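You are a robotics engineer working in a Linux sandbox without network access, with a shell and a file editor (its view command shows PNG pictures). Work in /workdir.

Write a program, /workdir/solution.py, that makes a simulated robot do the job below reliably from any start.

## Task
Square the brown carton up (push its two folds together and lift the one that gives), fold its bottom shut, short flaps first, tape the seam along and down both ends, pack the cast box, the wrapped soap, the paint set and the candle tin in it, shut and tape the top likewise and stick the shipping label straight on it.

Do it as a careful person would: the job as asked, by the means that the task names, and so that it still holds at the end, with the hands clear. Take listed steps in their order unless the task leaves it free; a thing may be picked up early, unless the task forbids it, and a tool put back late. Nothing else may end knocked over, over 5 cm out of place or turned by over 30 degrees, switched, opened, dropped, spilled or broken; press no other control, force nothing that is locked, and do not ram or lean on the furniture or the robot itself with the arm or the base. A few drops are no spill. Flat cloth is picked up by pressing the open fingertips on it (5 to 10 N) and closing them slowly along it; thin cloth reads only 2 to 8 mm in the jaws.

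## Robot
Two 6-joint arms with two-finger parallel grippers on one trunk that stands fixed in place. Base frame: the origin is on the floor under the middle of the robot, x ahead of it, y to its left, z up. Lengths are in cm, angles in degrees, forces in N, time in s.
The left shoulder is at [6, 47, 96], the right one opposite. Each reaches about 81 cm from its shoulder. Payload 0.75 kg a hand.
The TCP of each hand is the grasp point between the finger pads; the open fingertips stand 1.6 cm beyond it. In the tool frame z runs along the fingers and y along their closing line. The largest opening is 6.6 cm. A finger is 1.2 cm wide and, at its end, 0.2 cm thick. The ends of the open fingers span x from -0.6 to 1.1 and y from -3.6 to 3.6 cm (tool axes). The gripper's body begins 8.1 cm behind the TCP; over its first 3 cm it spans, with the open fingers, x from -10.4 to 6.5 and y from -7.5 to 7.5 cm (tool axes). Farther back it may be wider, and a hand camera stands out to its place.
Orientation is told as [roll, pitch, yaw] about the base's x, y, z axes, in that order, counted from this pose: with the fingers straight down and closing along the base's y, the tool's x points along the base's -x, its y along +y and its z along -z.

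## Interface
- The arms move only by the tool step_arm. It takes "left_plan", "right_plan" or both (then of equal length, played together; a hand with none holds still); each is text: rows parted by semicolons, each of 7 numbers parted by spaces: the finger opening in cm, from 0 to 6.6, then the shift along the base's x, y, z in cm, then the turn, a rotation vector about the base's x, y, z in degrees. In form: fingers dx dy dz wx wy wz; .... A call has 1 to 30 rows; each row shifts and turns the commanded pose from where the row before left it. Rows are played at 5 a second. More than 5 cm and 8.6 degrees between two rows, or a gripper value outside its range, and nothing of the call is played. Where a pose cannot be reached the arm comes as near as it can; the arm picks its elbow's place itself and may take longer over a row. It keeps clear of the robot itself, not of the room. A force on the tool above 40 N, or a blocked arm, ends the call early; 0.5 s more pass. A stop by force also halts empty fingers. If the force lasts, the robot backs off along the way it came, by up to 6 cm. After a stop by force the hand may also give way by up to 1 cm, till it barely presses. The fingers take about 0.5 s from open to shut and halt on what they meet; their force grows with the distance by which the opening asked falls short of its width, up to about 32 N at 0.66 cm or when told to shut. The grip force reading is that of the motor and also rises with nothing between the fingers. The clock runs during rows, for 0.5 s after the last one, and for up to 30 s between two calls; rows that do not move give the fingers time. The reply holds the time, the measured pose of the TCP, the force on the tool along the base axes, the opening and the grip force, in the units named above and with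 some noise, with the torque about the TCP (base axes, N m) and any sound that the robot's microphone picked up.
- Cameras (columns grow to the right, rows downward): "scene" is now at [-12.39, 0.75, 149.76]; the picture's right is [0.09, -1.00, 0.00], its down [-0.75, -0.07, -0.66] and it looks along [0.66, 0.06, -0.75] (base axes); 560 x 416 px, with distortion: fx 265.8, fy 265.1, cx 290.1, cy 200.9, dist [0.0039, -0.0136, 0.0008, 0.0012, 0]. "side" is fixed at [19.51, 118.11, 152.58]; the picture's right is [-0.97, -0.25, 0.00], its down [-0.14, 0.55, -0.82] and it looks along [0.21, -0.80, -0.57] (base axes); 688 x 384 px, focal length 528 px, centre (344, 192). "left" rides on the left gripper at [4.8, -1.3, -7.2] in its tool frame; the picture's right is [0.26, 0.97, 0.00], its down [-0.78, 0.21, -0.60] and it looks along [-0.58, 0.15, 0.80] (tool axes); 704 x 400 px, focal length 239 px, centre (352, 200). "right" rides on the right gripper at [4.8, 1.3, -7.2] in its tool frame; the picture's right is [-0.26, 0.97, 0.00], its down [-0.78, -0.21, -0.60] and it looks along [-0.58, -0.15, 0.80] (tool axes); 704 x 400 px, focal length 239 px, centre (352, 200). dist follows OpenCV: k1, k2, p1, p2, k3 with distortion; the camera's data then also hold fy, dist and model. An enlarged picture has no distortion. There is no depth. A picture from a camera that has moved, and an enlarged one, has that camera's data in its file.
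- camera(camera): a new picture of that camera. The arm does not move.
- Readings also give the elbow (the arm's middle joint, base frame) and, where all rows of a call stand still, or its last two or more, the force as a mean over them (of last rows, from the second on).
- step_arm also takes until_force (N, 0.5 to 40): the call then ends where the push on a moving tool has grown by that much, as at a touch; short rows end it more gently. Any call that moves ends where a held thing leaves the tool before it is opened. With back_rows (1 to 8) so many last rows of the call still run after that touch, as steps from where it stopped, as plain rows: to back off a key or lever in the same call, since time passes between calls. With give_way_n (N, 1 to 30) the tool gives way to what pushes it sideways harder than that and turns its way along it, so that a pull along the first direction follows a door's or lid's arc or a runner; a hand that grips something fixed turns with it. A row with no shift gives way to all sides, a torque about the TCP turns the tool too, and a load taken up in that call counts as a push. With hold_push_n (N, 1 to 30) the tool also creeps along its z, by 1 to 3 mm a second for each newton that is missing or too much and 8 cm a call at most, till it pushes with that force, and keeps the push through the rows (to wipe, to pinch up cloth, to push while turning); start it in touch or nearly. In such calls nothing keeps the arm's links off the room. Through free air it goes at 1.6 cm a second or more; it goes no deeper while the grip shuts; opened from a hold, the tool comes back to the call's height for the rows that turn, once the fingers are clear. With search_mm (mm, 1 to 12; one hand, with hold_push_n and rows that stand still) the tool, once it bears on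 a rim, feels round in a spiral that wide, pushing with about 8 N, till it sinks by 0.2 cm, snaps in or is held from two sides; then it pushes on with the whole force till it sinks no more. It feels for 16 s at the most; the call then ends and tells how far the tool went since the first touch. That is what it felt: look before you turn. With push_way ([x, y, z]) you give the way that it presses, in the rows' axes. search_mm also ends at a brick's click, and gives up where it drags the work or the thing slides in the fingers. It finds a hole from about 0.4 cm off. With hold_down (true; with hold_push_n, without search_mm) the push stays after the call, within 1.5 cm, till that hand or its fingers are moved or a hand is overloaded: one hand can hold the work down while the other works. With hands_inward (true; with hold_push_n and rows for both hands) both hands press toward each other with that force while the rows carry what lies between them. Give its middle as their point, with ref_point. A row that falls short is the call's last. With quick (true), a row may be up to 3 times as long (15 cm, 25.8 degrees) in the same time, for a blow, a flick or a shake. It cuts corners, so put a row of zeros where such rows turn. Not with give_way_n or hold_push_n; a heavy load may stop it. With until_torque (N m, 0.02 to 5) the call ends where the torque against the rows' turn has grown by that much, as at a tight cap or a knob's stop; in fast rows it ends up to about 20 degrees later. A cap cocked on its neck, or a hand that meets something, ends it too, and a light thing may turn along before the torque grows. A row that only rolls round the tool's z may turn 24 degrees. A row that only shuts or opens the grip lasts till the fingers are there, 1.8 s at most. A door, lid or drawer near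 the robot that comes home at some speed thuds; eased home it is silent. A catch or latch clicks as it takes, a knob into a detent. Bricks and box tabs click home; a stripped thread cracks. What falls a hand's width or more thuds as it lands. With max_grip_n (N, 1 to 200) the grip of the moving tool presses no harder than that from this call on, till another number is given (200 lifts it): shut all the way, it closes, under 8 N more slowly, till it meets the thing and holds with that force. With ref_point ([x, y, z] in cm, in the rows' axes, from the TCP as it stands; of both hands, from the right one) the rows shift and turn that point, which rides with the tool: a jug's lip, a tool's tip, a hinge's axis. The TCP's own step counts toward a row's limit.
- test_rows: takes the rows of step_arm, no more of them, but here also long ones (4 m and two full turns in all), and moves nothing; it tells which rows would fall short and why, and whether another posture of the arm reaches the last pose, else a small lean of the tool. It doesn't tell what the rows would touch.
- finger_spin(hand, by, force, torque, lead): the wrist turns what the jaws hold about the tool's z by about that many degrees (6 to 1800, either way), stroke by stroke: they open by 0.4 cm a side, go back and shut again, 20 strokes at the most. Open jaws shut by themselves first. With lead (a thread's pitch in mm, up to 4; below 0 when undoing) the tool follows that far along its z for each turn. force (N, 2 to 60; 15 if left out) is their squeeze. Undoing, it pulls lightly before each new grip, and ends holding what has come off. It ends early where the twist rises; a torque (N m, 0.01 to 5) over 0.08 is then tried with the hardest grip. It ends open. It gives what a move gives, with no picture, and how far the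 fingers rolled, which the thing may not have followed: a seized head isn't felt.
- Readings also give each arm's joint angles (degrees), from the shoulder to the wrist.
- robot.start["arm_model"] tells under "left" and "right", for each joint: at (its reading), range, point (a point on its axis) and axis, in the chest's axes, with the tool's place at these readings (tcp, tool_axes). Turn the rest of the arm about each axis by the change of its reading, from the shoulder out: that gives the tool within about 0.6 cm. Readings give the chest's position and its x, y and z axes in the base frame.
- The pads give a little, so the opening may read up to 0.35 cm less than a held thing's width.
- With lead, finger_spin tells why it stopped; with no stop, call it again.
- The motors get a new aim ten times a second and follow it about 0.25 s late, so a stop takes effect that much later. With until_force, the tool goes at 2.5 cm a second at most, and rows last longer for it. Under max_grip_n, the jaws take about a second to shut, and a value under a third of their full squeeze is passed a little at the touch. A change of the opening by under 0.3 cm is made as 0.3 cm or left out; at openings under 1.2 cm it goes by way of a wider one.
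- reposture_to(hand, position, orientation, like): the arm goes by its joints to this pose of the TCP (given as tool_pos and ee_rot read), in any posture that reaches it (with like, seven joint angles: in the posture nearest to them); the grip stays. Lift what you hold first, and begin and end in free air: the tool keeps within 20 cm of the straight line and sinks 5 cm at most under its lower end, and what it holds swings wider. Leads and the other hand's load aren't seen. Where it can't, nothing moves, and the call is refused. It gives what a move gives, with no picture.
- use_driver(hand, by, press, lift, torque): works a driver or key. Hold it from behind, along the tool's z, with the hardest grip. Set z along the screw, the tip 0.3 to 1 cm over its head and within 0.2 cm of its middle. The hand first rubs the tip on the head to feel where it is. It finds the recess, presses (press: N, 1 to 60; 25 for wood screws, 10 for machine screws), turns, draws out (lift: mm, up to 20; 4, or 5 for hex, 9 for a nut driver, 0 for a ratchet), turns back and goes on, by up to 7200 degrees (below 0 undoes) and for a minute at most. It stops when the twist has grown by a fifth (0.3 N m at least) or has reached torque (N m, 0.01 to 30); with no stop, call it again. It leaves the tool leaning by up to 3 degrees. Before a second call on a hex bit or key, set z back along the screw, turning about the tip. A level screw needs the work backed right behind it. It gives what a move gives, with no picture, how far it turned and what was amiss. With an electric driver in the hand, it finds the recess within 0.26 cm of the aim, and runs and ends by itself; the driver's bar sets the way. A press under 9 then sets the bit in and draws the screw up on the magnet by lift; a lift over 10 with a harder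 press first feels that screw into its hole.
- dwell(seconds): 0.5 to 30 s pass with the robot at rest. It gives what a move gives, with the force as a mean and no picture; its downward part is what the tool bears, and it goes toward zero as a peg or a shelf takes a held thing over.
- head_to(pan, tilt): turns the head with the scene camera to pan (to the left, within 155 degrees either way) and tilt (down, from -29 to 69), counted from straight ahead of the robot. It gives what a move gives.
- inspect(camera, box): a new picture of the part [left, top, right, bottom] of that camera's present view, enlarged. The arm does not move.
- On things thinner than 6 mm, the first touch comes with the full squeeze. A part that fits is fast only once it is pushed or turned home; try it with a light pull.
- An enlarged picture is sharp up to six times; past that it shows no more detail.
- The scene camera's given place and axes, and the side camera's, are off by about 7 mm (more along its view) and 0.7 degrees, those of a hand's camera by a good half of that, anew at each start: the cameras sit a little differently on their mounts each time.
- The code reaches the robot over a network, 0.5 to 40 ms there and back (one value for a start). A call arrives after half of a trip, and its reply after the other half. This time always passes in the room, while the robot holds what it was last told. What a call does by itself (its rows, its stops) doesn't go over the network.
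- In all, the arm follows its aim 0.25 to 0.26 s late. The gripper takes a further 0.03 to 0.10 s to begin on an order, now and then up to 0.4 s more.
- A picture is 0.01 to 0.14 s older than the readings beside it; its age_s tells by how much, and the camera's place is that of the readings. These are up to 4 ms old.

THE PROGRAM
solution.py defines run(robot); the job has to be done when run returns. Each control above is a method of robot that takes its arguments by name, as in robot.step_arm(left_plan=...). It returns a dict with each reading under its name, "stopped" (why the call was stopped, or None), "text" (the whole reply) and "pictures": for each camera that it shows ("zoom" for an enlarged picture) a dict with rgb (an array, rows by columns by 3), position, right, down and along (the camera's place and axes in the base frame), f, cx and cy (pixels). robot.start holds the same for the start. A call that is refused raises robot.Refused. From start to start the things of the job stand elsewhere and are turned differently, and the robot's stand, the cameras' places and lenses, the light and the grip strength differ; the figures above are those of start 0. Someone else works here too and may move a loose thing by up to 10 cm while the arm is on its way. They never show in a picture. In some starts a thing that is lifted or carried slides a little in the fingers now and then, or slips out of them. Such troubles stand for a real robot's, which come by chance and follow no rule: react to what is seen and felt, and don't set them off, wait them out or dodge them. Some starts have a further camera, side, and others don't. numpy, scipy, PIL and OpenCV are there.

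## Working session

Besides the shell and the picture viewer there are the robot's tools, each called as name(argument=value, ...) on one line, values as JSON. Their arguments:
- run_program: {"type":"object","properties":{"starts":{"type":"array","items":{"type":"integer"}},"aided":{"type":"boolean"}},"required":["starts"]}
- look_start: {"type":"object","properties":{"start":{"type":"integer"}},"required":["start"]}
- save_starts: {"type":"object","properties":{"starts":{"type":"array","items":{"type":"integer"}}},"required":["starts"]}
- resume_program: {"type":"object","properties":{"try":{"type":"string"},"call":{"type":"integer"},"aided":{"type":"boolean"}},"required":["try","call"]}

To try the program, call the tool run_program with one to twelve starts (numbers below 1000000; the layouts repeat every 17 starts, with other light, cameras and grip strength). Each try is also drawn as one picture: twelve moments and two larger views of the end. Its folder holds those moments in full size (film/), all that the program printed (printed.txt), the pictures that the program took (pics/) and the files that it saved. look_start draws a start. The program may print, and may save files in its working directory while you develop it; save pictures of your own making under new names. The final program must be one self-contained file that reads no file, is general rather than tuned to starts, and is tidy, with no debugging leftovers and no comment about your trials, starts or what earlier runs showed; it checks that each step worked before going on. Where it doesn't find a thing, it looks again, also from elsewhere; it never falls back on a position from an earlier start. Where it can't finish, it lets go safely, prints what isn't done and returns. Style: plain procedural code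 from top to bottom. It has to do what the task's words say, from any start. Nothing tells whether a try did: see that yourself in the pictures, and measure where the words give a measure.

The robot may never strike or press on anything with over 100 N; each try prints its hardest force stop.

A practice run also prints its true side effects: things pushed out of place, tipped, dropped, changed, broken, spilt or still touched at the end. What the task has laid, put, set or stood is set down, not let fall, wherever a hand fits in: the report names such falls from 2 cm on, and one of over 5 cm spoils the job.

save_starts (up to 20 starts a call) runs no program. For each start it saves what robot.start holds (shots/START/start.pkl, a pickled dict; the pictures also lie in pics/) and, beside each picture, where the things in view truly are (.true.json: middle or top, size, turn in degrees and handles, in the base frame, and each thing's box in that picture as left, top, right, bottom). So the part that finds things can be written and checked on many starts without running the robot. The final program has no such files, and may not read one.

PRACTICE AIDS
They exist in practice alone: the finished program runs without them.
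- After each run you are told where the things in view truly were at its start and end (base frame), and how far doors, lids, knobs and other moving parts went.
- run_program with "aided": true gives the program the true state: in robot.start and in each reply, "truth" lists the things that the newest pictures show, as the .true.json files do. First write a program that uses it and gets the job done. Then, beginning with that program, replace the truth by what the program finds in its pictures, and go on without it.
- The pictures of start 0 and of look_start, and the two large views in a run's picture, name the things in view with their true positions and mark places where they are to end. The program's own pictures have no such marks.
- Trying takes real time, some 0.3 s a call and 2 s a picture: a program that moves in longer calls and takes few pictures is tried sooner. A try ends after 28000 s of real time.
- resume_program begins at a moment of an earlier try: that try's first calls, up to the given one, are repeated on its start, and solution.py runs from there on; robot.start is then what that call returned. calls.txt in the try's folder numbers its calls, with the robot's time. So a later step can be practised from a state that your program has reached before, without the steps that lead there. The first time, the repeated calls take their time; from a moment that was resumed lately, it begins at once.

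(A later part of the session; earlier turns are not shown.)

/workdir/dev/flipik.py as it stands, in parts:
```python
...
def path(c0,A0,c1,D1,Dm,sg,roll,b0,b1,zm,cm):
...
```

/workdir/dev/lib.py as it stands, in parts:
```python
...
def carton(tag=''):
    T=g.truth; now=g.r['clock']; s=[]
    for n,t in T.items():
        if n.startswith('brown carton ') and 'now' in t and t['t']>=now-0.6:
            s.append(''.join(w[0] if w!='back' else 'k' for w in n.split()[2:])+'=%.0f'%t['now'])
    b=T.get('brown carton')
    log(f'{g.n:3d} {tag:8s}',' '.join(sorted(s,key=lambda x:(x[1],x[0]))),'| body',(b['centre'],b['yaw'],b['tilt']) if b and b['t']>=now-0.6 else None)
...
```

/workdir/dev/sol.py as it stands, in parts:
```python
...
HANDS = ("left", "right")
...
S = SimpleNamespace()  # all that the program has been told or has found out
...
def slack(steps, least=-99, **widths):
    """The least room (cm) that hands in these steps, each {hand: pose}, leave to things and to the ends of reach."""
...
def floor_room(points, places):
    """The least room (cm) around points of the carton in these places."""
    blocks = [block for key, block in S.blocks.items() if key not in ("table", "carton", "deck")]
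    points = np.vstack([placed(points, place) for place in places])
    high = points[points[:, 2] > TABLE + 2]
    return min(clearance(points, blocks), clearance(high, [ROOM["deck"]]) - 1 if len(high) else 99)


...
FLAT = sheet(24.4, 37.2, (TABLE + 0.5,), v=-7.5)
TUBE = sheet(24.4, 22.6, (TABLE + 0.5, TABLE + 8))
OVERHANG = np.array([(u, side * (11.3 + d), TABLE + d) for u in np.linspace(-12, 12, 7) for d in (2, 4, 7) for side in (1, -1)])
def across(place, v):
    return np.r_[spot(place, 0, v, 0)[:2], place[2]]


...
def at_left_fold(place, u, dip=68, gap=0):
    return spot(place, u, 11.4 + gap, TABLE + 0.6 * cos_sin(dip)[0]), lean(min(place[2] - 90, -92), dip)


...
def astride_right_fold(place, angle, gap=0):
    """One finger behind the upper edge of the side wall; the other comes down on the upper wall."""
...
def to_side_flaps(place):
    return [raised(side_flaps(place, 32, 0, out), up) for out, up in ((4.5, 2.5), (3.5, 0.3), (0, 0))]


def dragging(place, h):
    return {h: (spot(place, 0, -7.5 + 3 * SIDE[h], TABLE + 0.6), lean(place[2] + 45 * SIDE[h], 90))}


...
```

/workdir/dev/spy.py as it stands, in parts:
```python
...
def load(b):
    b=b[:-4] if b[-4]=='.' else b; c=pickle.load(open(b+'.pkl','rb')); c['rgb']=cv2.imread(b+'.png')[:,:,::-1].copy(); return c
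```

```bash
cd /workdir; ./lgs 098_start360 2 2 | cut -c1-185 | head -100
```

```text
 30 == 2 squaring the carton up t=36 wall=81
 31 tube 2 err [-0.42 -0.06 -0.13] 1.00 | (39.5,-15.3,74.2) -64 0
 31 chose (array([ 39.08, -15.36, 25.87]), array([ 43.01, -23.45, 4.87]), -2) room -0.5
 34 down l(32.2,-5.3,74.7) e(0.3,-0.1,0.5) F(-2,2,3) w0.0 r(51.1,-39.6,75.0) e(0.1,0.3,0.7) F(-9,2,10) | (39.5,-15.3,74.2) -64 0
 36 in l(32.2,-5.2,74.7) e(0.3,0.0,0.1) F(4,-5,-3) w0.0 r(49.5,-38.0,75.3) e(-0.4,-0.2,-0.5) F(6,0,-4) | (39.1,-14.9,74.2) -64 0
 37 in l(32.2,-5.2,74.7) e(0.3,0.0,0.1) F(3,-4,-2) w0.0 r(49.3,-37.5,75.4) e(-0.3,-0.4,-0.4) F(9,-2,-3) | (38.9,-14.7,74.2) -63 0
 38 in l(32.2,-5.2,74.7) e(0.2,0.0,0.1) F(4,-4,-3) w0.0 r(48.9,-36.7,75.4) e(-0.4,-0.4,-0.4) F(7,-1,-3) | (38.9,-14.6,74.2) -63 0
 39 arc l e(0.2,0.0,0.2) F(2,-4,-2) w0.0 r e(0.2,-0.1,-0.5) F(0,-0,-3) | (38.9,-14.6,74.2) -63 0
 40 arc l e(0.2,0.0,-0.1) F(4,-6,-3) w0.0 r e(0.1,-0.3,-0.6) F(8,1,-3) | (38.9,-14.6,74.2) -63 0
 41 risen? 0.00 | (38.9,-14.6,74.2) -63 0
 42 risen l e(0.1,0.3,-0.7) F(4,-8,-4) w0.0 r e(0.1,-0.1,0.1) F(-7,1,2) | (38.9,-14.6,74.2) -63 0
 45 tube 2 err [-0.39 -0.01 -0.38] 1.00 | (38.9,-14.6,74.2) -63 0
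 45 chose (array([ 38.51, -14.61, 26.62]), array([ 42.54, -22.66, 4.62]), 1) room -0.4
 50 down l(33.9,-3.5,74.3) e(-0.1,-0.2,0.3) F(-3,5,5) w0.0 r(50.8,-38.7,74.1) e(0.1,0.3,0.2) F(-9,-1,4) | (38.9,-14.6,74.2) -63 0
 52 in l(33.8,-3.5,74.3) e(-0.1,-0.2,0.2) F(-3,6,1) w0.0 r(49.6,-37.8,74.2) e(-0.0,-0.9,-0.3) F(10,-8,-4) | (38.7,-14.0,74.2) -65 0
 53 arc l e(-0.1,-0.1,0.2) F(-4,8,2) w0.0 r e(0.5,-1.1,-0.0) F(8,-9,0) lw=38 | (38.6,-14.1,74.2) -66 0
 54 arc l e(-0.2,-0.1,-0.1) F(-1,2,-1) w0.0 r e(0.6,-0.8,0.5) F(8,-6,5) lw=56 | (38.6,-14.1,74.2) -66 0
 55 risen? 1.00 lw=56 | (38.6,-14.1,74.2) -66 0
 56 ! raise_walls<square_up ['left hand out of reach, approached as far as the arm can: row 11 (row 11: joint 2 at its end (1 is at the shoulder); short by 0.9 cm and 1.0
 56 risen l e(0.0,0.0,0.0) F(-16,24,3) w0.0 r e(0.0,0.0,0.0) F(6,-6,1) lw=57 | (42.6,-20.6,74.5) -84 2
 60 tube 22 err [-0.8 0.16 0.76] 0.97 | (42.3,-20.4,74.2) -87 0
 60 chose (array([ 41.5 , -20.24, 3.76]), array([ 41.7 , -23.23, 3.76]), 1) room -0.1
 63 down l(41.9,-8.2,74.6) e(0.2,-0.2,0.3) F(2,-3,2) w0.0 r(42.6,-44.2,80.3) e(-0.5,0.2,0.1) F(-0,2,8) lw=20 | (42.3,-20.4,74.2) -87 0
 65 in l(41.9,-8.0,74.3) e(0.2,0.0,-0.1) F(7,-9,2) w0.0 r(42.3,-41.0,79.8) e(-0.5,-0.0,-0.4) F(6,-2,-3) lw=21 | (42.3,-19.6,74.2) -87 0
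 66 arc l e(0.3,0.1,0.1) F(8,-9,2) w0.0 r e(-0.2,-0.3,-0.4) F(0,-2,-3) lw=50 | (42.5,-19.3,74.6) -87 2
 67 ! raise_walls<square_up ['left hand out of reach, approached as far as the arm can: row 3 (row 3: joint 2 at its end (1 is at the shoulder); short by 1.0 cm and 1.0 d
 67 risen l e(0.0,0.0,0.0) F(-13,16,2) w0.0 r e(0.0,0.0,0.0) F(6,-1,-3) lw=40 | (42.6,-18.7,75.0) -87 4
 71 tube 22 err [-0.84 0.17 0.3 ] 0.98 | (42.7,-18.2,74.2) -88 0
 71 chose (array([ 41.86, -18.03, 2.3 ]), array([ 42.1 , -24.03, 5.3 ]), 1) room -0.7
 74 down l(42.6,-5.8,75.6) e(0.2,-0.0,1.4) F(-12,14,15) w0.0 r(42.5,-42.3,80.2) e(-0.4,-0.1,-0.0) F(1,-1,3) lw=19 | (42.7,-18.2,74.2) -88 0
 76 in l(42.4,-5.7,75.6) e(0.1,0.1,0.1) F(2,-4,-2) w0.0 r(42.3,-38.9,79.9) e(-0.4,-0.1,-0.3) F(6,-1,-4) lw=20 | (42.8,-16.9,74.2) -88 0
 77 arc l e(0.2,0.3,0.1) F(-1,4,5) w0.0 r e(0.1,-0.4,-0.2) F(1,-2,-3) lw=39 | (43.0,-15.7,75.3) -88 6
 78 ! raise_walls<square_up ['left hand out of reach, approached as far as the arm can: row 6 (row 6: joint 2 at its end (1 is at the shoulder); short by 0.7 cm and 1.0 d
 78 risen l e(0.0,0.0,0.0) F(-13,16,3) w0.0 r e(0.0,0.0,0.0) F(-6,-0,-0) lw=31 | (43.2,-18.0,75.7) -87 8
 82 tube 18 err [-0.8 0.13 0.17] 0.99 | (43.2,-17.6,74.2) -86 0
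 82 chose (array([ 42.4 , -17.47, 4.17]), array([ 42.84, -23.45, 5.17]), 1) room -0.7
 85 down l(42.6,-5.3,75.5) e(0.1,-0.1,1.3) F(-16,18,16) w0.0 r(43.7,-41.9,79.5) e(-0.5,0.1,0.3) F(-1,2,8) lw=15 | (43.2,-17.6,74.2) -86 0
 87 in l(42.6,-5.3,75.5) e(0.0,-0.1,0.2) F(3,-6,1) w0.0 r(43.5,-38.7,79.0) e(-0.5,-0.1,-0.2) F(5,-1,-3) lw=17 | (43.2,-16.8,74.2) -87 0
 88 arc l e(0.1,0.1,0.1) F(-5,6,7) w0.0 r e(-0.2,-0.6,-0.5) F(0,-4,-3) lw=39 | (43.4,-15.3,75.2) -87 5
 89 ! raise_walls<square_up ['left hand out of reach, approached as far as the arm can: row 6 (row 6: joint 2 at its end (1 is at the shoulder); short by 0.7 cm and 1.0 d
 89 risen l e(0.0,0.0,0.0) F(-8,13,5) w0.0 r e(0.0,0.0,0.0) F(-3,-1,-3) lw=31 | (43.8,-17.8,75.7) -87 8
 93 tube 22 err [-0.82 0.19 0.81] 0.99 | (43.9,-18.0,74.2) -86 0
 93 chose (array([ 43.08, -17.81, 4.81]), array([ 43.58, -23.79, 4.81]), -2) room -0.7
 96 down l(40.4,-6.1,74.7) e(0.3,-0.3,0.5) F(-2,1,3) w0.0 r(44.8,-41.9,80.3) e(-0.3,-0.0,0.1) F(1,-0,2) lw=20 | (43.9,-18.0,74.2) -86 0
 98 in l(40.3,-5.9,74.5) e(0.2,-0.1,-0.1) F(4,-4,-0) w0.0 r(44.4,-38.6,80.0) e(-0.5,-0.1,-0.2) F(6,-3,-2) lw=21 | (43.9,-17.2,74.2) -86 0
 99 arc l e(0.2,0.1,-0.4) F(5,-5,-2) w0.0 r e(0.0,-0.2,-0.2) F(1,-2,-2) lw=52 | (44.0,-17.2,74.6) -85 2
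100 ! raise_walls<square_up ['left hand out of reach, approached as far as the arm can: row 7 (row 7: joint 2 at its end (1 is at the shoulder); short by 0.9 cm and 1.0 d
100 risen l e(0.0,0.0,0.0) F(-11,17,4) w0.0 r e(0.0,0.0,0.0) F(7,0,-2) lw=44 | (44.2,-20.3,75.0) -85 4
104 tube 22 err [-0.78 0.17 0.31] 0.98 | (44.1,-19.7,74.2) -85 0
104 chose (array([ 43.32, -19.53, 5.31]), array([ 43.6 , -22.52, 5.31]), 1) room -0.5
107 down l(43.5,-7.4,75.0) e(0.3,-0.1,0.8) F(7,-8,12) w0.0 r(45.0,-43.4,80.3) e(-0.5,0.2,0.1) F(-1,2,7) lw=20 | (44.1,-19.7,74.2) -85 0
109 in l(43.2,-7.3,75.0) e(0.1,0.0,0.1) F(10,-13,0) w0.0 r(44.4,-40.3,79.5) e(-0.8,-0.1,-0.7) F(6,-2,-3) lw=20 | (44.1,-19.1,74.2) -85 0
110 arc l e(0.0,0.3,-0.0) F(10,-10,2) w0.0 r e(-0.3,-0.3,-0.6) F(0,-2,-4) lw=48 | (44.3,-18.1,74.6) -85 2
111 ! raise_walls<square_up ['left hand out of reach, approached as far as the arm can: row 3 (row 3: joint 2 at its end (1 is at the shoulder); short by 0.8 cm and 1.0 d
111 risen l e(0.0,0.0,0.0) F(-14,14,3) w0.0 r e(0.0,0.0,0.0) F(7,1,-3) lw=38 | (44.3,-17.5,75.0) -85 4
115 tube 18 err [-0.32 0.14 -0.34] 1.00 | (44.2,-16.4,74.2) -85 0
115 chose (array([ 43.88, -16.26, 4.66]), array([ 44.36, -22.24, 4.66]), -2) room -0.7
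118 down l(41.1,-4.1,75.5) e(0.2,0.1,1.3) F(-10,14,20) w0.0 r(45.5,-40.5,79.0) e(-0.3,0.2,-0.2) F(0,-1,4) lw=18 | (44.2,-16.4,74.2) -85 0
120 in l(41.0,-4.1,75.6) e(0.1,0.2,0.2) F(7,-8,2) w0.0 r(45.2,-37.3,78.6) e(-0.4,0.1,-0.6) F(7,-2,-3) lw=18 | (44.2,-16.3,74.2) -85 0
121 arc l e(0.1,0.4,0.1) F(2,1,5) w0.0 r e(0.2,-0.4,-0.6) F(1,-3,-3) lw=39 | (44.3,-13.9,75.1) -85 5
122 ! raise_walls<square_up ['left hand out of reach, approached as far as the arm can: row 9 (row 9: joint 2 at its end (1 is at the shoulder); short by 0.6 cm and 1.0 d
122 risen l e(0.0,0.0,0.0) F(-6,10,2) w0.0 r e(0.0,0.0,0.0) F(5,0,-2) lw=36 | (44.6,-19.0,75.3) -86 6
126 tube 22 err [-0.8 0.18 0.43] 0.97 | (44.7,-19.0,74.2) -85 0
126 chose (array([ 43.9 , -18.82, 5.43]), array([ 44.19, -21.81, 5.43]), -2) room -1.2
131 down l(41.2,-7.0,74.3) e(0.5,-0.1,0.5) F(-2,4,7) w0.0 r(45.6,-42.6,80.1) e(-0.6,0.3,-0.2) F(-3,-0,3) lw=20 | (44.7,-19.0,74.2) -85 0
133 in l(41.2,-7.0,74.3) e(0.5,-0.1,0.2) F(5,-5,4) w0.0 r(45.5,-39.5,79.8) e(-0.4,0.0,-0.4) F(7,-3,-4) lw=21 | (44.7,-18.2,74.2) -85 0
134 arc l e(0.4,-0.0,-0.1) F(8,-8,1) w0.0 r e(0.2,-0.2,-0.2) F(1,-1,-4) lw=52 | (44.8,-18.2,74.6) -85 2
135 ! raise_walls<square_up ['left hand out of reach, approached as far as the arm can: row 5 (row 5: joint 2 at its end (1 is at the shoulder); short by 0.3 cm and 0.0 d
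135 risen l e(0.0,0.0,0.0) F(-10,15,6) w0.0 r e(0.0,0.0,0.0) F(5,-1,-2) lw=48 | (44.8,-20.2,74.8) -85 3
139 tube 22 err [-0.81 0.13 0.82] 0.98 | (44.8,-20.1,74.2) -85 0
139 chose (array([ 43.99, -19.97, 5.82]), array([ 44.29, -22.95, 5.82]), 1) room -1.5
141 ! raise_walls<square_up ['left hand out of reach, approached as far as the arm can: row 2 (row 2: joint 2 at its end (1 is at the shoulder); short by 2.4 cm and 0.0 d
141 risen l e(0.0,0.0,0.0) F(-4,5,5) w0.0 r e(0.0,0.0,0.0) F(1,-1,2) lw=20 | (44.8,-20.1,74.2) -85 0
144 tube 22 err [-0.85 0.15 0.82] 0.97 | (44.8,-20.1,74.2) -85 0
144 chose (array([ 43.95, -19.95, 5.82]), array([ 44.26, -22.94, 5.82]), 1) room -1.4
147 ! touch_table<raise_walls ['left hand out of reach, approached as far as the arm can: row 1 (row 1: joint 2 at its end (1 is at the shoulder); short by 0.4 cm and 0.0
147 risen l e(0.0,0.0,0.0) F(-12,13,4) w0.0 r e(0.0,0.0,0.0) F(1,-1,2) lw=20 | (44.8,-20.1,74.2) -85 0
150 tube 22 err [-0.86 0.12 0.94] 0.97 | (44.8,-20.1,74.2) -85 0
150 chose (array([ 43.94, -19.98, 5.94]), array([ 44.25, -22.96, 5.94]), 1) room -1.4
152 ! raise_walls<square_up ['left hand out of reach, approached as far as the arm can: row 2 (row 2: joint 2 at its end (1 is at the shoulder); short by 0.9 cm and 0.0 d
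152 risen l e(0.0,0.0,0.0) F(-6,6,4) w0.0 r e(0.0,0.0,0.0) F(1,-1,2) lw=20 | (44.8,-20.1,74.2) -85 0
156 tube 22 err [-0.81 0.14 0.96] 0.97 | (44.8,-20.1,74.2) -85 0
156 chose (array([ 43.99, -19.96, 5.96]), array([ 44.3 , -22.94, 5.96]), 1) room -1.4
158 ! raise_walls<square_up ['left hand out of reach, approached as far as the arm can: row 2 (row 2: joint 2 at its end (1 is at the shoulder); short by 0.9 cm and 0.0 d
158 risen l e(0.0,0.0,0.0) F(1,-0,3) w0.0 r e(0.0,0.0,0.0) F(1,-0,2) lw=20 | (44.8,-20.1,74.2) -85 0
161 tube 22 err [-0.84 0.16 1.03] 0.97 | (44.8,-20.1,74.2) -85 0
161 chose (array([ 43.96, -19.94, 6.03]), array([ 44.27, -22.93, 6.03]), 1) room -1.4
163 ! raise_walls<square_up ['left hand out of reach, approached as far as the arm can: row 3 (row 3: joint 2 at its end (1 is at the shoulder); short by 0.9 cm and 0.0 d
163 risen l e(0.0,0.0,0.0) F(2,-2,2) w0.0 r e(0.0,0.0,0.0) F(1,-0,3) lw=20 | (44.8,-20.1,74.2) -85 0
165 FAILED Trouble('the carton does not square up') | (44.8,-20.1,74.2) -85 0 
```

```bash
cd /workdir && for s in 357 1020; do ./lgs 098_start$s 4 4 | cut -c1-215; done
```

```text
 76 == 4 fold t=152 wall=295
 76 chose [ 42. -4.5 150. ] room -1.2
 78 carton [43.62 0.08 90.62] [-0.33 0.05 -0.38] 0.90 | (36.3,-0.1,86.4) -89 90
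 81 pinched l e(0.3,-0.2,-0.0) F(-4,3,-0) w0.3 r e(-0.2,-0.3,-0.4) F(0,-1,3) w0.2 | (36.4,-0.2,86.4) -89 90
 82 shifted l e(0.0,-0.0,-0.1) F(6,-6,12) w0.3 r e(0.2,-0.2,0.2) F(4,2,8) w0.2 lw=87 rw=87 | (38.7,-11.2,86.6) -28 90
 86 carton [ 42.74 -4.8 152.75] [ 0.35 -0.25 0.75] 0.94 0 0 0 | (38.8,-11.3,86.4) -28 90
 87 chose [ 42. -4.5 150. ] room -1.2
 88 ! travel<come_to_carton ['right hand out of reach, approached as far as the arm can: row 19 (row 19: the arm is stretched; short by 1.3 cm and 1.0 degrees)']
 89 carton [ 42.74 -4.8 152.75] [ 0.35 -0.25 0.75] 0.95 lw=87 rw=87 | (38.8,-11.3,86.4) -28 90
 91 130 l e(0.3,0.1,-1.0) F(6,-10,2) r e(-0.7,0.4,-0.4) F(-10,-4,3) fbf=-5 lbf=141 rbf=128 | (40.3,-11.7,86.4) -22 90
 94 ! crease_short_flaps<fold_shut row 1 (left hand): the held thing left the tool; the command 
 95 creased l e(-0.0,-0.0,0.0) F(1,-2,0) w1.0 r e(0.0,-0.1,-0.0) F(-0,-0,0) w1.1 lbf=171 rbf=171 lw=87 rw=87 | (39.6,-11.7,86.5) -23 90
 97 ! crease_short_flaps<fold_shut ['right hand out of reach, approached as far as the arm can: row 7 (row 7: the arm is stretched; short by 0.5 cm and 0.0 degrees)']
 99 carton [ 43.1 -5. 156.69] [ 0.09 -0.19 0.69] 0.95 lw=87 rw=87 | (39.9,-11.8,86.4) -24 90
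102 long l(43.5,-3.1,92.2) e(0.0,0.2,2.0) F(2,-3,5) r(42.4,-6.0,91.6) e(0.4,0.2,1.4) F(3,1,12) kbf=86 lw=87 rw=87 | (40.1,-10.8,86.4) -27 90
106 held l(35.7,-1.1,91.9) e(-0.4,0.2,1.8) F(-2,-1,8) w3.2 fbf=88 kbf=87 lw=87 rw=87 | (40.0,-11.0,86.4) -27 90
107 carton [ 43.52 -4.44 153.77] [ 0.05 -0.26 0.77] 0.79 fbf=88 kbf=87 lw=87 | (40.0,-11.0,86.4) -27 90
107 == END t=236 wall=450 fbf=88 kbf=87 lw=87 | (40.0,-11.0,86.4) -27 90
 76 == 4 fold t=152 wall=291
 76 chose [ 42. -4.5 150. ] room -1.2
 78 carton [45.06 0.06 89.81] [-0.39 0.06 -0.19] 0.91 | (37.8,0.0,86.4) -90 90
 81 pinched l e(-0.2,0.4,-0.6) F(-2,1,3) w0.3 r e(-0.2,0.1,-0.4) F(0,2,4) w0.3 | (37.7,0.4,86.4) -90 90
 82 shifted l e(-0.0,0.4,-0.5) F(6,-8,10) w0.3 r e(0.1,0.1,-0.3) F(3,4,5) w0.3 | (38.6,-10.7,86.4) -31 90
 86 carton [ 42.26 -4.06 148.5 ] [-0.39 0.15 0.5 ] 0.96 0 0 0 | (38.6,-10.7,86.4) -32 90
 87 chose [ 42.26 -4.06 148.5 ] room -1.7
 89 carton [ 42.26 -4.12 148.88] [-0.39 0.09 0.88] 0.84 | (38.6,-10.7,86.4) -32 90
 91 130 l e(-0.1,0.0,-0.4) F(7,-10,2) r e(-0.6,-0.2,-0.1) F(-7,-4,4) lbf=133 rbf=132 | (38.4,-10.3,86.4) -31 90
 94 ! crease_short_flaps<fold_shut row 1 (left hand): the held thing left the tool; the command 
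 95 creased l e(-0.1,0.0,0.0) F(2,-2,2) w0.8 r e(0.1,-0.2,-0.1) F(-0,0,0) w1.0 lbf=172 rbf=170 | (38.4,-10.6,86.4) -31 90
 97 ! crease_short_flaps<fold_shut ['right hand out of reach, approached as far as the arm can: row 8 (row 8: the arm is stretched; short by 0.6 cm and 0.0 degrees)']
 99 carton [ 42.12 -4.06 148.94] [-0.22 -0.02 -0.06] 0.96 | (38.4,-10.6,86.4) -31 90
101 long l(42.9,-3.1,91.6) e(-0.2,-0.4,1.4) F(5,-4,16) r(41.8,-5.1,91.6) e(0.4,0.4,1.4) F(2,1,13) lw=87 rw=87 | (38.5,-9.7,86.4) -31 90
105 held l(35.9,-0.5,91.4) e(-0.0,-0.4,1.4) F(-3,1,22) w3.2 ftf=11 lw=87 rw=87 | (37.8,-11.3,86.3) -31 90
106 carton [ 42.06 -3.66 148.6 ] [ 0.32 1.08 -0.4 ] 0.77 ftf=11 lw=87 rw=87 | (37.8,-11.3,86.3) -31 90
106 == END t=237 wall=455 ftf=11 lw=87 rw=87 | (37.8,-11.3,86.3) -31 90
```

```bash
cd /workdir && cat dev/src/50_plan.py; sed -n 1,84p dev/src/85_pack.py | grep -n "def " ; sed -n 110,260p dev/src/85_pack.py; cat dev/reg.py
```

```text
# ---------------------------------------------------------------- choosing where to work
def slack(steps, least=-99, **widths):
    """The least room (cm) that hands in these steps, each {hand: pose}, leave to things and to the ends of reach."""
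    blocks, room = [block for key, block in S.blocks.items() if key not in ("table", "carton")], 99
    for step in steps:
        for h, pose in step.items():
            room = min(room, reach(h, pose) / 4)
            if room > least:
                room = min(room, clearance(hand_points(pose, widths.get(h, OPEN), S.load[h]), blocks))
            if room <= least:
                return room
    return room


def floor_room(points, places):
    """The least room (cm) around points of the carton in these places."""
    blocks = [block for key, block in S.blocks.items() if key not in ("table", "carton", "deck")]
    points = np.vstack([placed(points, place) for place in places])
    high = points[points[:, 2] > TABLE + 2]
    return min(clearance(points, blocks), clearance(high, [ROOM["deck"]]) - 1 if len(high) else 99)


def sheet(length, width, zs, v=0):
    return grid(np.linspace(-length / 2, length / 2, 9), v + np.linspace(-width / 2, width / 2, int(width / 2.6) + 2), zs)


def choose(options, room_of, enough=2.0):
    """Of (cost, option) pairs the cheapest one with enough room, or else a cheap one with much."""
    best, best_worth = None, -99
    for cost, option in sorted(options, key=lambda pair: pair[0]):
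        if enough - cost <= best_worth:
            break
        worth = min(room_of(option, best_worth + cost), enough) - cost
        if worth > best_worth:
            best, best_worth, room = option, worth, worth + cost
    log('  chose', best, 'room %.1f' % room)  #dev
    return best, room


def least_of(least, *rooms):
    """The least value of some functions, but no more of them called than it takes to fall under a bound."""
    room = 99
    for measure in rooms:
        room = min(room, measure())
        if room <= least:
            break
    return room


def places_near(place, headings):
    """Places all over the middle of the table, with a cost for the way there."""
    spots = grid(np.arange(S.table_x[0] + 9, min(S.table_x[1] - 8, 52), 1.5), np.arange(-24, 14, 1.5), headings)
    return [(0.03 * np.hypot(*(p - place)[:2]) + 0.004 * abs(p[2] - place[2]), p) for p in spots]


7:def rolled_axes(place, rolled):
11:def at_corners(place, z, dip, rolled=0, squeeze=1.2):
18:def lifting(middle, count):
23:def rolling(middle, count):
27:def lowering(middle, end, dip, count):
32:def upright_place(end):
36:def plan_turning():
37:    def room_aloft(middle, least):
42:    def room_below(option, least):
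54:def roll_over():
75:def turn_over():
def jaw_width(name):
    return min(OPEN, GOODS[name][1] + 2.4)


def holds_on(name, place):
    """The best holds on a thing on the table, each with its hand's points and its room."""
    h, *_, dip = BERTHS[name]
    point, holds = spot(place, 0, 0, TABLE + GOODS[name][2] - GRIP_DEPTH), []
    others = [block for key, block in S.blocks.items() if key not in ("table", "carton") and key[0] != name]
    for heading, slant, tilt in grid(range(0, 360, 30) if name == "candle tin" else (place[2], place[2] + 180),
                                     (0, -12, 14), range(-30, 31, 6)):
        pose = point, rz(heading) @ rx(tilt) @ lean(0, dip + slant, 180)
        points = hand_points(pose, jaw_width(name))
        room = min(reach(h, pose) / 4, reach(h, shifted(pose, 9 * UP)) / 4, clearance(points, others) + 0.5, 2)
        if points[16:, 0].min() > 17:
            holds.append((pose, points, room - 0.02 * abs(slant) - 0.05 * abs(tilt)))
    holds.sort(key=lambda hold: -hold[2])
    holds = list(islice((hold for hold in holds if hold[1][16:, 0].min() > 20 or clear_of_trunk(h, hold[0])), 8))
    if not holds:
        raise Trouble("the %s lies where no hand fits" % name)
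    return holds


def best_hold(holds, carton):
    """The best of some holds beside the carton's block, and its room."""
    return max(((pose, min(room, clearance(points, [carton]))) for pose, points, room in holds), key=lambda pair: pair[1])


def picking_room(name):
    holds = holds_on(name, S.places[name])
    holds = [(pose, points, room + 2 - holds[0][2]) for pose, points, room in holds]
    return lambda place, least: best_hold(holds, carton_block(place))[1]


def stowing_room(name):
    return lambda place, least: slack([{BERTHS[name][0]: pose} for pose in into_carton(place, name)], least, left=5.5)


def spreading_room(place, least):
    return least_of(least, lambda: slack([{"left": spreading(place, angle)} for angle in (40, -120)], least, left=0),
                    lambda: floor_room(SPREAD_FLAP, [place]) + 1)


def first_and_later(first, *later):
    """The room for the next piece of work; it counts for more where the carton can stay for the later ones."""
    def room_of(place, least):
        room = first(place, least)
        if min(room, 2) > max(least, 1.3):
            room = min(room, max(1.3, least_of(1.3, *[lambda f=f: f(place, 1.3) for f in later])))
        return room

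    return room_of


def spread_left_flap():
    """Bend the left flap outward, while the right hand holds the carton, to make room for the hands."""
    S.width["left"] = 0
    travel(left=shifted(spreading(S.carton, 40), 8 * UP))
    move(left=spreading(S.carton, 40))
    press(left=[spreading(S.carton, angle) for angle in range(30, -121, -10)], cm=0.9)
    st('spread', 'left')  #dev
    press(left=[shifted(S.goal["left"], rz(S.carton[2]) @ way) for way in ((0, -4, 1.5), (0, -7, 9))], cm=1.2)
    note_carton(left=-61)


def pick_up(name):
    """Take a thing off the table; tells whether it had stayed in its place and is now held."""
    h, (length, width, height), before = BERTHS[name][0], GOODS[name], S.places[name]
    S.width[h] = jaw_width(name)
    tip, axes = best_hold(holds_on(name, before), S.blocks.get("carton", ROOM["table"]))[0]
    travel(**{h: (tip + 9 * UP, axes)})
    look_again(name)
    hold = spot(S.places[name], 0, 0, tip[2]), rz(wrap(S.places[name][2] - before[2], 180)) @ axes
    if not moved(S.places[name], before):
        if arrive(**{h: backed(hold, GRIP_DEPTH + 1.5)}) and press(**{h: hold}, cm=0.5) and behind(h)[2] < 0.7:
            tilt = hold[1][2, 1]  # a tilted hand sinks as it shuts, and draws the thing away from the robot before it lifts it
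            S.width[h], away = 0, -tilt * hold[1][:, 1] * (1, 1, 0)
            press(**{h: shifted(hold, 1.2 * (away - abs(tilt) * UP))}, cm=0.2, max_grip_n=15)
            jaws(force=15, **{h: 0})
            st('holds', h)  #dev
            out = [shifted(hold, (max(0, min(8 * away[0], 26 - tip[0])), 0, cm)) for cm in (0.3, 9)]
            if -0.7 < opening(h) - width < 1 and press(**{h: out}, cm=1.6) and opening(h) > width - 0.7:
                S.load[h] = [(placed(cuboid(length, width, TABLE, TABLE + height), S.places[name]) - hold[0]) @ hold[1]]
                S.taken_from[h] = hold, 9, width - 0.7
                forget(name)
                return True
        st('missed', h)  #dev
        jaws(**{h: jaw_width(name)})
        press(**{h: shifted(hold, 9 * UP)}, cm=2)
    park()
    if S.standing:
        see_carton(*SPRUNG_BACK)
    look_again(name)
    return False


def set_aside(name):
    """Put a thing that lies where the carton needs room on a bare spot farther left."""
    def hold_at(place):
        return spot(place, 0, 0, tip[2] + 0.1), rz(place[2] - before[2]) @ axes

    def room_of(place, least):
        return least_of(least, lambda: 20 * (colour_fit(picture, [("table", patch)], place[None])[0] - 0.88),
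                        lambda: floor_room(patch, [place]), lambda: hand_points(hold_at(place), OPEN)[:, 0].min() - 19,
                        lambda: slack([{"left": shifted(hold_at(place), cm * UP)} for cm in (0, 9)]))

    picture, patch, before = view((40, 28, TABLE), 22), sheet(11, 11, (TABLE,)), S.places[name]
    if pick_up(name):
        (tip, axes), *rest = S.taken_from["left"]
        spots = grid(range(26, 56, 2), range(16, 50, 2), before[2] + np.array([0, -30, 30]))
        place = choose([(0.02 * np.hypot(*(p - before)[:2]) + 0.005 * abs(p[2] - before[2]), p) for p in spots], room_of)[0]
        S.taken_from["left"] = hold_at(place), *rest
        put_back("left")
        note(name, place)
        park()
        look_again(name)


def stow(name):
    """Set the held thing down in the carton; tells whether it stayed in the hand and the carton in its place."""
    h, width = BERTHS[name][0], GOODS[name][1]
    come_to_carton(lambda place: {h: into_carton(place, name)[0]})
    way, before = into_carton(S.carton, name), S.carton
    held = opening(h) > width - 0.7
    if held:
        if move(**{h: way[1:-1]}, cm=1.8):
            press(**{h: shifted(way[-1], -0.2 * UP)}, cm=0.5)
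        st('set', h)  #dev
        held = opening(h) > width - 0.7
        jaws(**{h: min(OPEN, opening(h) + 1.1)})
        press(**{h: [shifted(S.goal[h], 2 * UP)] + way[-2::-1]}, cm=1.8)
    S.load[h] = []
    see_carton(*SPRUNG_BACK)
    return held and np.hypot(*(S.carton - before)[:2]) < 2.5


def pack_one(name, *later):
    """Pack a thing, again if it turns up outside; the carton is slid aside where it is in a hand's way."""
    picking, stowing = picking_room(name), stowing_room(name)
    if BERTHS[name][0] == "left":
        if S.flaps["left"] > -45:
            shift_carton(place_for(spreading_room, PACKING_HEADINGS), spread_left_flap)
        bring_carton(first_and_later(picking, stowing, *later), PACKING_HEADINGS)
        held = pick_up(name)
        if held:
            bring_carton(first_and_later(stowing, *later), PACKING_HEADINGS)
    else:
        bring_carton(lambda place, least: min(picking(place, least), stowing(place, least)), PACKING_HEADINGS)
        held = pick_up(name)
    if held and not stow(name):
        S.taken.discard(name)
"""offline regression of the vision on saved pictures"""
import sys,glob,pickle,types; sys.path.insert(0,'/workdir/dev')
import sol; from sol import *; import spy; from spy import load,D
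np.set_printoptions(precision=1,suppress=True,linewidth=190)
G=vars(sol); G.update(D=D,log=lambda *a:None); exec(open('/workdir/dev/extra.py').read(),G)
def restore(f):
    c=load(f); vars(S).update(c['S']); D.truth=c['truth']; D.n=c['n']
    pic={k:v for k,v in c.items() if k not in('truth','S','n')}
    sol.zoom=lambda *a:corrected(pic)
    S.standing=getattr(S,"standing",True); return c
true_carton=G['true_carton']; true_error=G['true_error']
```

```bash
cd /workdir && cat > /tmp/q1.py <<'EOF'
import sys,pickle; sys.path.insert(0,'/workdir/dev')
from reg import *
ck=pickle.load(open('/workdir/runs/098_start360/ck/02.pkl','rb')); vars(S).update(ck['S'])
print(S.table_x, {k:(np.round(b[0],1),np.round(b[1:],1)) for k,b in S.blocks.items()})
S.carton=np.array([39.08,-15.36,25.87])
def terms(flat,tube,u):
    rh=under_right_fold
    return dict(edge=flat[0]-S.table_x[0]-7, tube=floor_room(TUBE,[tube])+.5, flat=2*floor_room(FLAT,np.linspace(S.carton,flat,5)[2:])+1, over=floor_room(OVERHANG,[tube])+1,
      l0=slack([{"left": at_left_fold(flat,u,gap=1)}],left=0), r0=slack([{"right":rh(flat,0,1)}]), l41=slack([{"left": at_left_fold(tube,u,41)}],left=0), r136=slack([{"right":astride_right_fold(tube,136)}]),
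      l54=slack([{"left": at_left_fold(tube,u,54)}],left=0), r28=slack([{"right":astride_right_fold(tube,28,1)}]), side=slack(to_side_flaps(across(tube,6))), drag=max(slack([dragging(p,h) for p in (S.carton,flat)]) for h in HANDS)+1)
def best(flats,n=6):
    out=[]
    for flat in flats:
        for slide in (0,3,6,9,12):
            for by in {0,round(5-S.carton[2])}:
                for u in (1,-2,3):
                    t=terms(flat,across(flat,-slide)+(0,0,by),u); out.append((min(t.values()),flat,slide,by,u,t))
    out.sort(key=lambda o:-o[0])
    for o in out[:n]: print('%.1f'%o[0],o[1],o[2:5],' '.join('%s %.1f'%kv for kv in o[5].items() if kv[1]<2))
best([S.carton])
print('drag'); best([np.array([x,y,S.carton[2]]) for x in np.arange(30,43,1.5) for y in np.arange(-18,-6,1.5)],8)
print('drag+turn'); best([np.array([x,y,h]) for x in np.arange(31.5,43,3) for y in np.arange(-18,-6,2) for h in (5,15)],8)
del S.blocks[('paint set',0)]
print('no paint'); best([S.carton],3); best([np.array([x,y,S.carton[2]]) for x in np.arange(30,43,3) for y in np.arange(-21,-6,3)],8)
EOF
python3 /tmp/q1.py
```

```text
(18, np.float64(62.5)) {'table': (array([40,  0,  0]), array([200., 200.,  74.])), 'deck': (array([-12.5,   0. ,   0. ]), array([30., 62., 83.])), 'mast': (array([-22,   0,   0]), array([  5.,   5., 150.])), ('leaflet', 0): (array([ 82.5, -17.8,   0. ]), array([20, 25, 80])), ('leaflet', 1): (array([ 86.3, -17.8,   0. ]), array([20, 25, 86])), ('leaflet', 2): (array([ 90.1, -17.8,   0. ]), array([20, 25, 92])), ('leaflet', 3): (array([ 93.9, -17.8,   0. ]), array([ 20,  25, 101])), ('feeder', 0): (array([ 42.3,   9.6, -36. ]), array([ 6. ,  5.9, 81.5])), ('feeder', 1): (array([ 37.4,  13.1, -36. ]), array([ 2.3,  3.8, 81.5])), ('candle tin', 0): (array([40.7, 27.6,  0. ]), array([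 2.7,  2.7, 77.7])), ('wrapped soap', 0): (array([ 28. ,  11. , -73.7]), array([ 3.9,  2.6, 76.6])), ('cast box', 0): (array([30.2, 26.6, 45. ]), array([ 4.2,  2.7, 77. ])), ('tape gun', 0): (array([ 46.8, -51.8,  35.8]), array([ 5.2,  5.2, 79.8])), ('tape gun', 1): (array([ 38. , -61.1,  35.8]), array([ 6.5,  1.2, 78.6])), ('tape gun', 2): (array([ 55.5, -50.7,  35.8]), array([ 3.8,  2.8, 79.6])), ('paint set', 0): (array([ 22.8, -33.3,  77. ]), array([ 4.6,  1.7, 77.2]))}
-0.5 [ 39.1 -15.4  25.9] (9, -21, -2) r0 -0.5 l41 0.3 l54 0.8 r28 -0.1 side 1.9
-0.9 [ 39.1 -15.4  25.9] (9, -21, 1) l0 0.3 r0 -0.5 l41 0.6 l54 -0.9 r28 -0.1 side 1.9
-1.1 [ 39.1 -15.4  25.9] (6, -21, -2) r0 -0.5 l41 -1.1 l54 -0.1 r28 0.1 side 1.9
-1.4 [ 39.1 -15.4  25.9] (0, 0, -2) over -0.6 r0 -0.5 l41 -0.2 l54 0.7 side -1.4
-1.5 [ 39.1 -15.4  25.9] (6, -21, 1) l0 0.3 r0 -0.5 l41 -1.5 l54 -0.5 r28 0.1 side 1.9
-2.1 [ 39.1 -15.4  25.9] (6, -21, 3) l0 -0.7 r0 -0.5 l41 -2.1 l54 -0.5 r28 0.1 side 1.9
drag
0.3 [ 31.5 -10.5  25.9] (12, -21, 1) tube 0.8 flat 1.9 l0 1.6 r0 0.3 l41 0.3 l54 1.3 r28 1.5 side 1.9
-0.1 [ 36.  -13.5  25.9] (9, -21, -2) flat 1.6 r0 -0.1 l41 0.6 l54 1.6 r28 0.5 side 1.9
-0.1 [ 36.  -13.5  25.9] (12, -21, -2) flat 1.6 r0 -0.1 l41 1.5 l54 1.1 r28 -0.1 side 1.4
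-0.2 [30.  -9.  25.9] (12, -21, 1) tube -0.2 flat 1.5 over 1.1 l0 0.5 r0 1.7 l41 -0.1 l54 0.9 side 1.9
-0.3 [ 40.5 -15.   25.9] (9, -21, -2) flat 0.3 l0 1.8 r0 -0.3 l41 -0.2 l54 0.3 r28 -0.1
-0.3 [ 30.  -13.5  25.9] (3, -21, 1) tube 0.2 flat 0.9 over 0.2 l0 0.5 r0 -0.3 l41 -0.0 l54 0.3 side 1.9
-0.3 [ 30.  -13.5  25.9] (6, -21, 1) tube -0.1 flat 0.9 over 0.3 l0 0.5 r0 -0.3 l41 0.8 l54 1.7 side 1.9
-0.3 [ 31.5 -15.   25.9] (3, -21, 1) tube -0.2 flat 1.5 over 0.4 r0 -0.3 l41 -0.3 l54 0.7 side 1.9
drag+turn
-0.0 [ 31.5 -10.   15. ] (12, -21, -2) tube -0.0 flat 0.1 over 0.7 l0 1.4 r0 1.6 l41 1.3 side 1.9
-0.1 [ 31.5 -10.   15. ] (12, -21, 1) tube -0.0 flat 0.1 over 0.7 l0 -0.1 r0 1.6 l41 0.3 l54 1.3 side 1.9
-0.1 [ 31.5 -10.   15. ] (9, -21, -2) tube 0.3 flat 0.1 over 0.5 l0 1.4 r0 1.6 l41 -0.1 l54 0.9 side 1.9
-0.3 [ 31.5 -10.    5. ] (6, 0, -2) tube 0.9 flat -0.3 over 0.5 l0 -0.1 l41 -0.1 l54 1.8 side 1.9
-0.3 [ 31.5 -10.    5. ] (12, 0, 1) tube -0.2 flat -0.3 over -0.2 l0 -0.1 side 1.9
-0.3 [ 31.5 -10.    5. ] (12, 0, -2) tube -0.2 flat -0.3 over -0.2 l0 -0.1 side 1.9
-0.3 [ 34.5 -14.   15. ] (3, 0, -2) tube 1.2 over 0.5 r0 -0.3 l41 1.2 side 1.9
-0.3 [ 34.5 -14.   15. ] (6, 0, 1) tube 0.9 over 1.7 l0 0.0 r0 -0.3 l41 0.8 l54 1.8 r28 1.5 side 0.8
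no paint
-0.5 [ 39.1 -15.4  25.9] (9, -21, -2) r0 -0.5 l41 0.3 l54 0.8 r28 -0.1 side 1.9
-0.9 [ 39.1 -15.4  25.9] (9, -21, 1) l0 0.3 r0 -0.5 l41 0.6 l54 -0.9 r28 -0.1 side 1.9
-1.1 [ 39.1 -15.4  25.9] (6, -21, -2) r0 -0.5 l41 -1.1 l54 -0.1 r28 0.1 side 1.9
-0.1 [30.  -9.  25.9] (12, -21, 1) flat 1.5 l0 0.5 r0 1.7 l41 -0.1 l54 0.9 side 1.9
-0.1 [ 30.  -12.   25.9] (9, -21, 1) l0 0.5 r0 -0.1 l41 1.0 l54 1.9 side 1.9
-0.1 [ 30.  -12.   25.9] (12, -21, 1) l0 0.5 r0 -0.1 l41 1.8 r28 1.5 side 1.9
-0.1 [ 30.  -12.   25.9] (12, -21, 3) l0 1.9 r0 -0.1 l41 1.1 r28 1.5 side 1.9
-0.3 [ 30.  -18.   25.9] (3, -21, 1) tube 0.2 over 0.3 l0 0.5 r0 -0.3 side 1.9
-0.3 [ 30.  -18.   25.9] (3, -21, 3) tube 0.2 over 0.3 r0 -0.3 l41 1.2 side 1.9
-0.3 [ 30.  -18.   25.9] (6, -21, 1) tube 1.5 over 1.6 l0 0.5 r0 -0.3 side 1.6
-0.3 [ 30.  -18.   25.9] (6, -21, 3) tube 1.5 over 1.6 r0 -0.3 side 1.6
```

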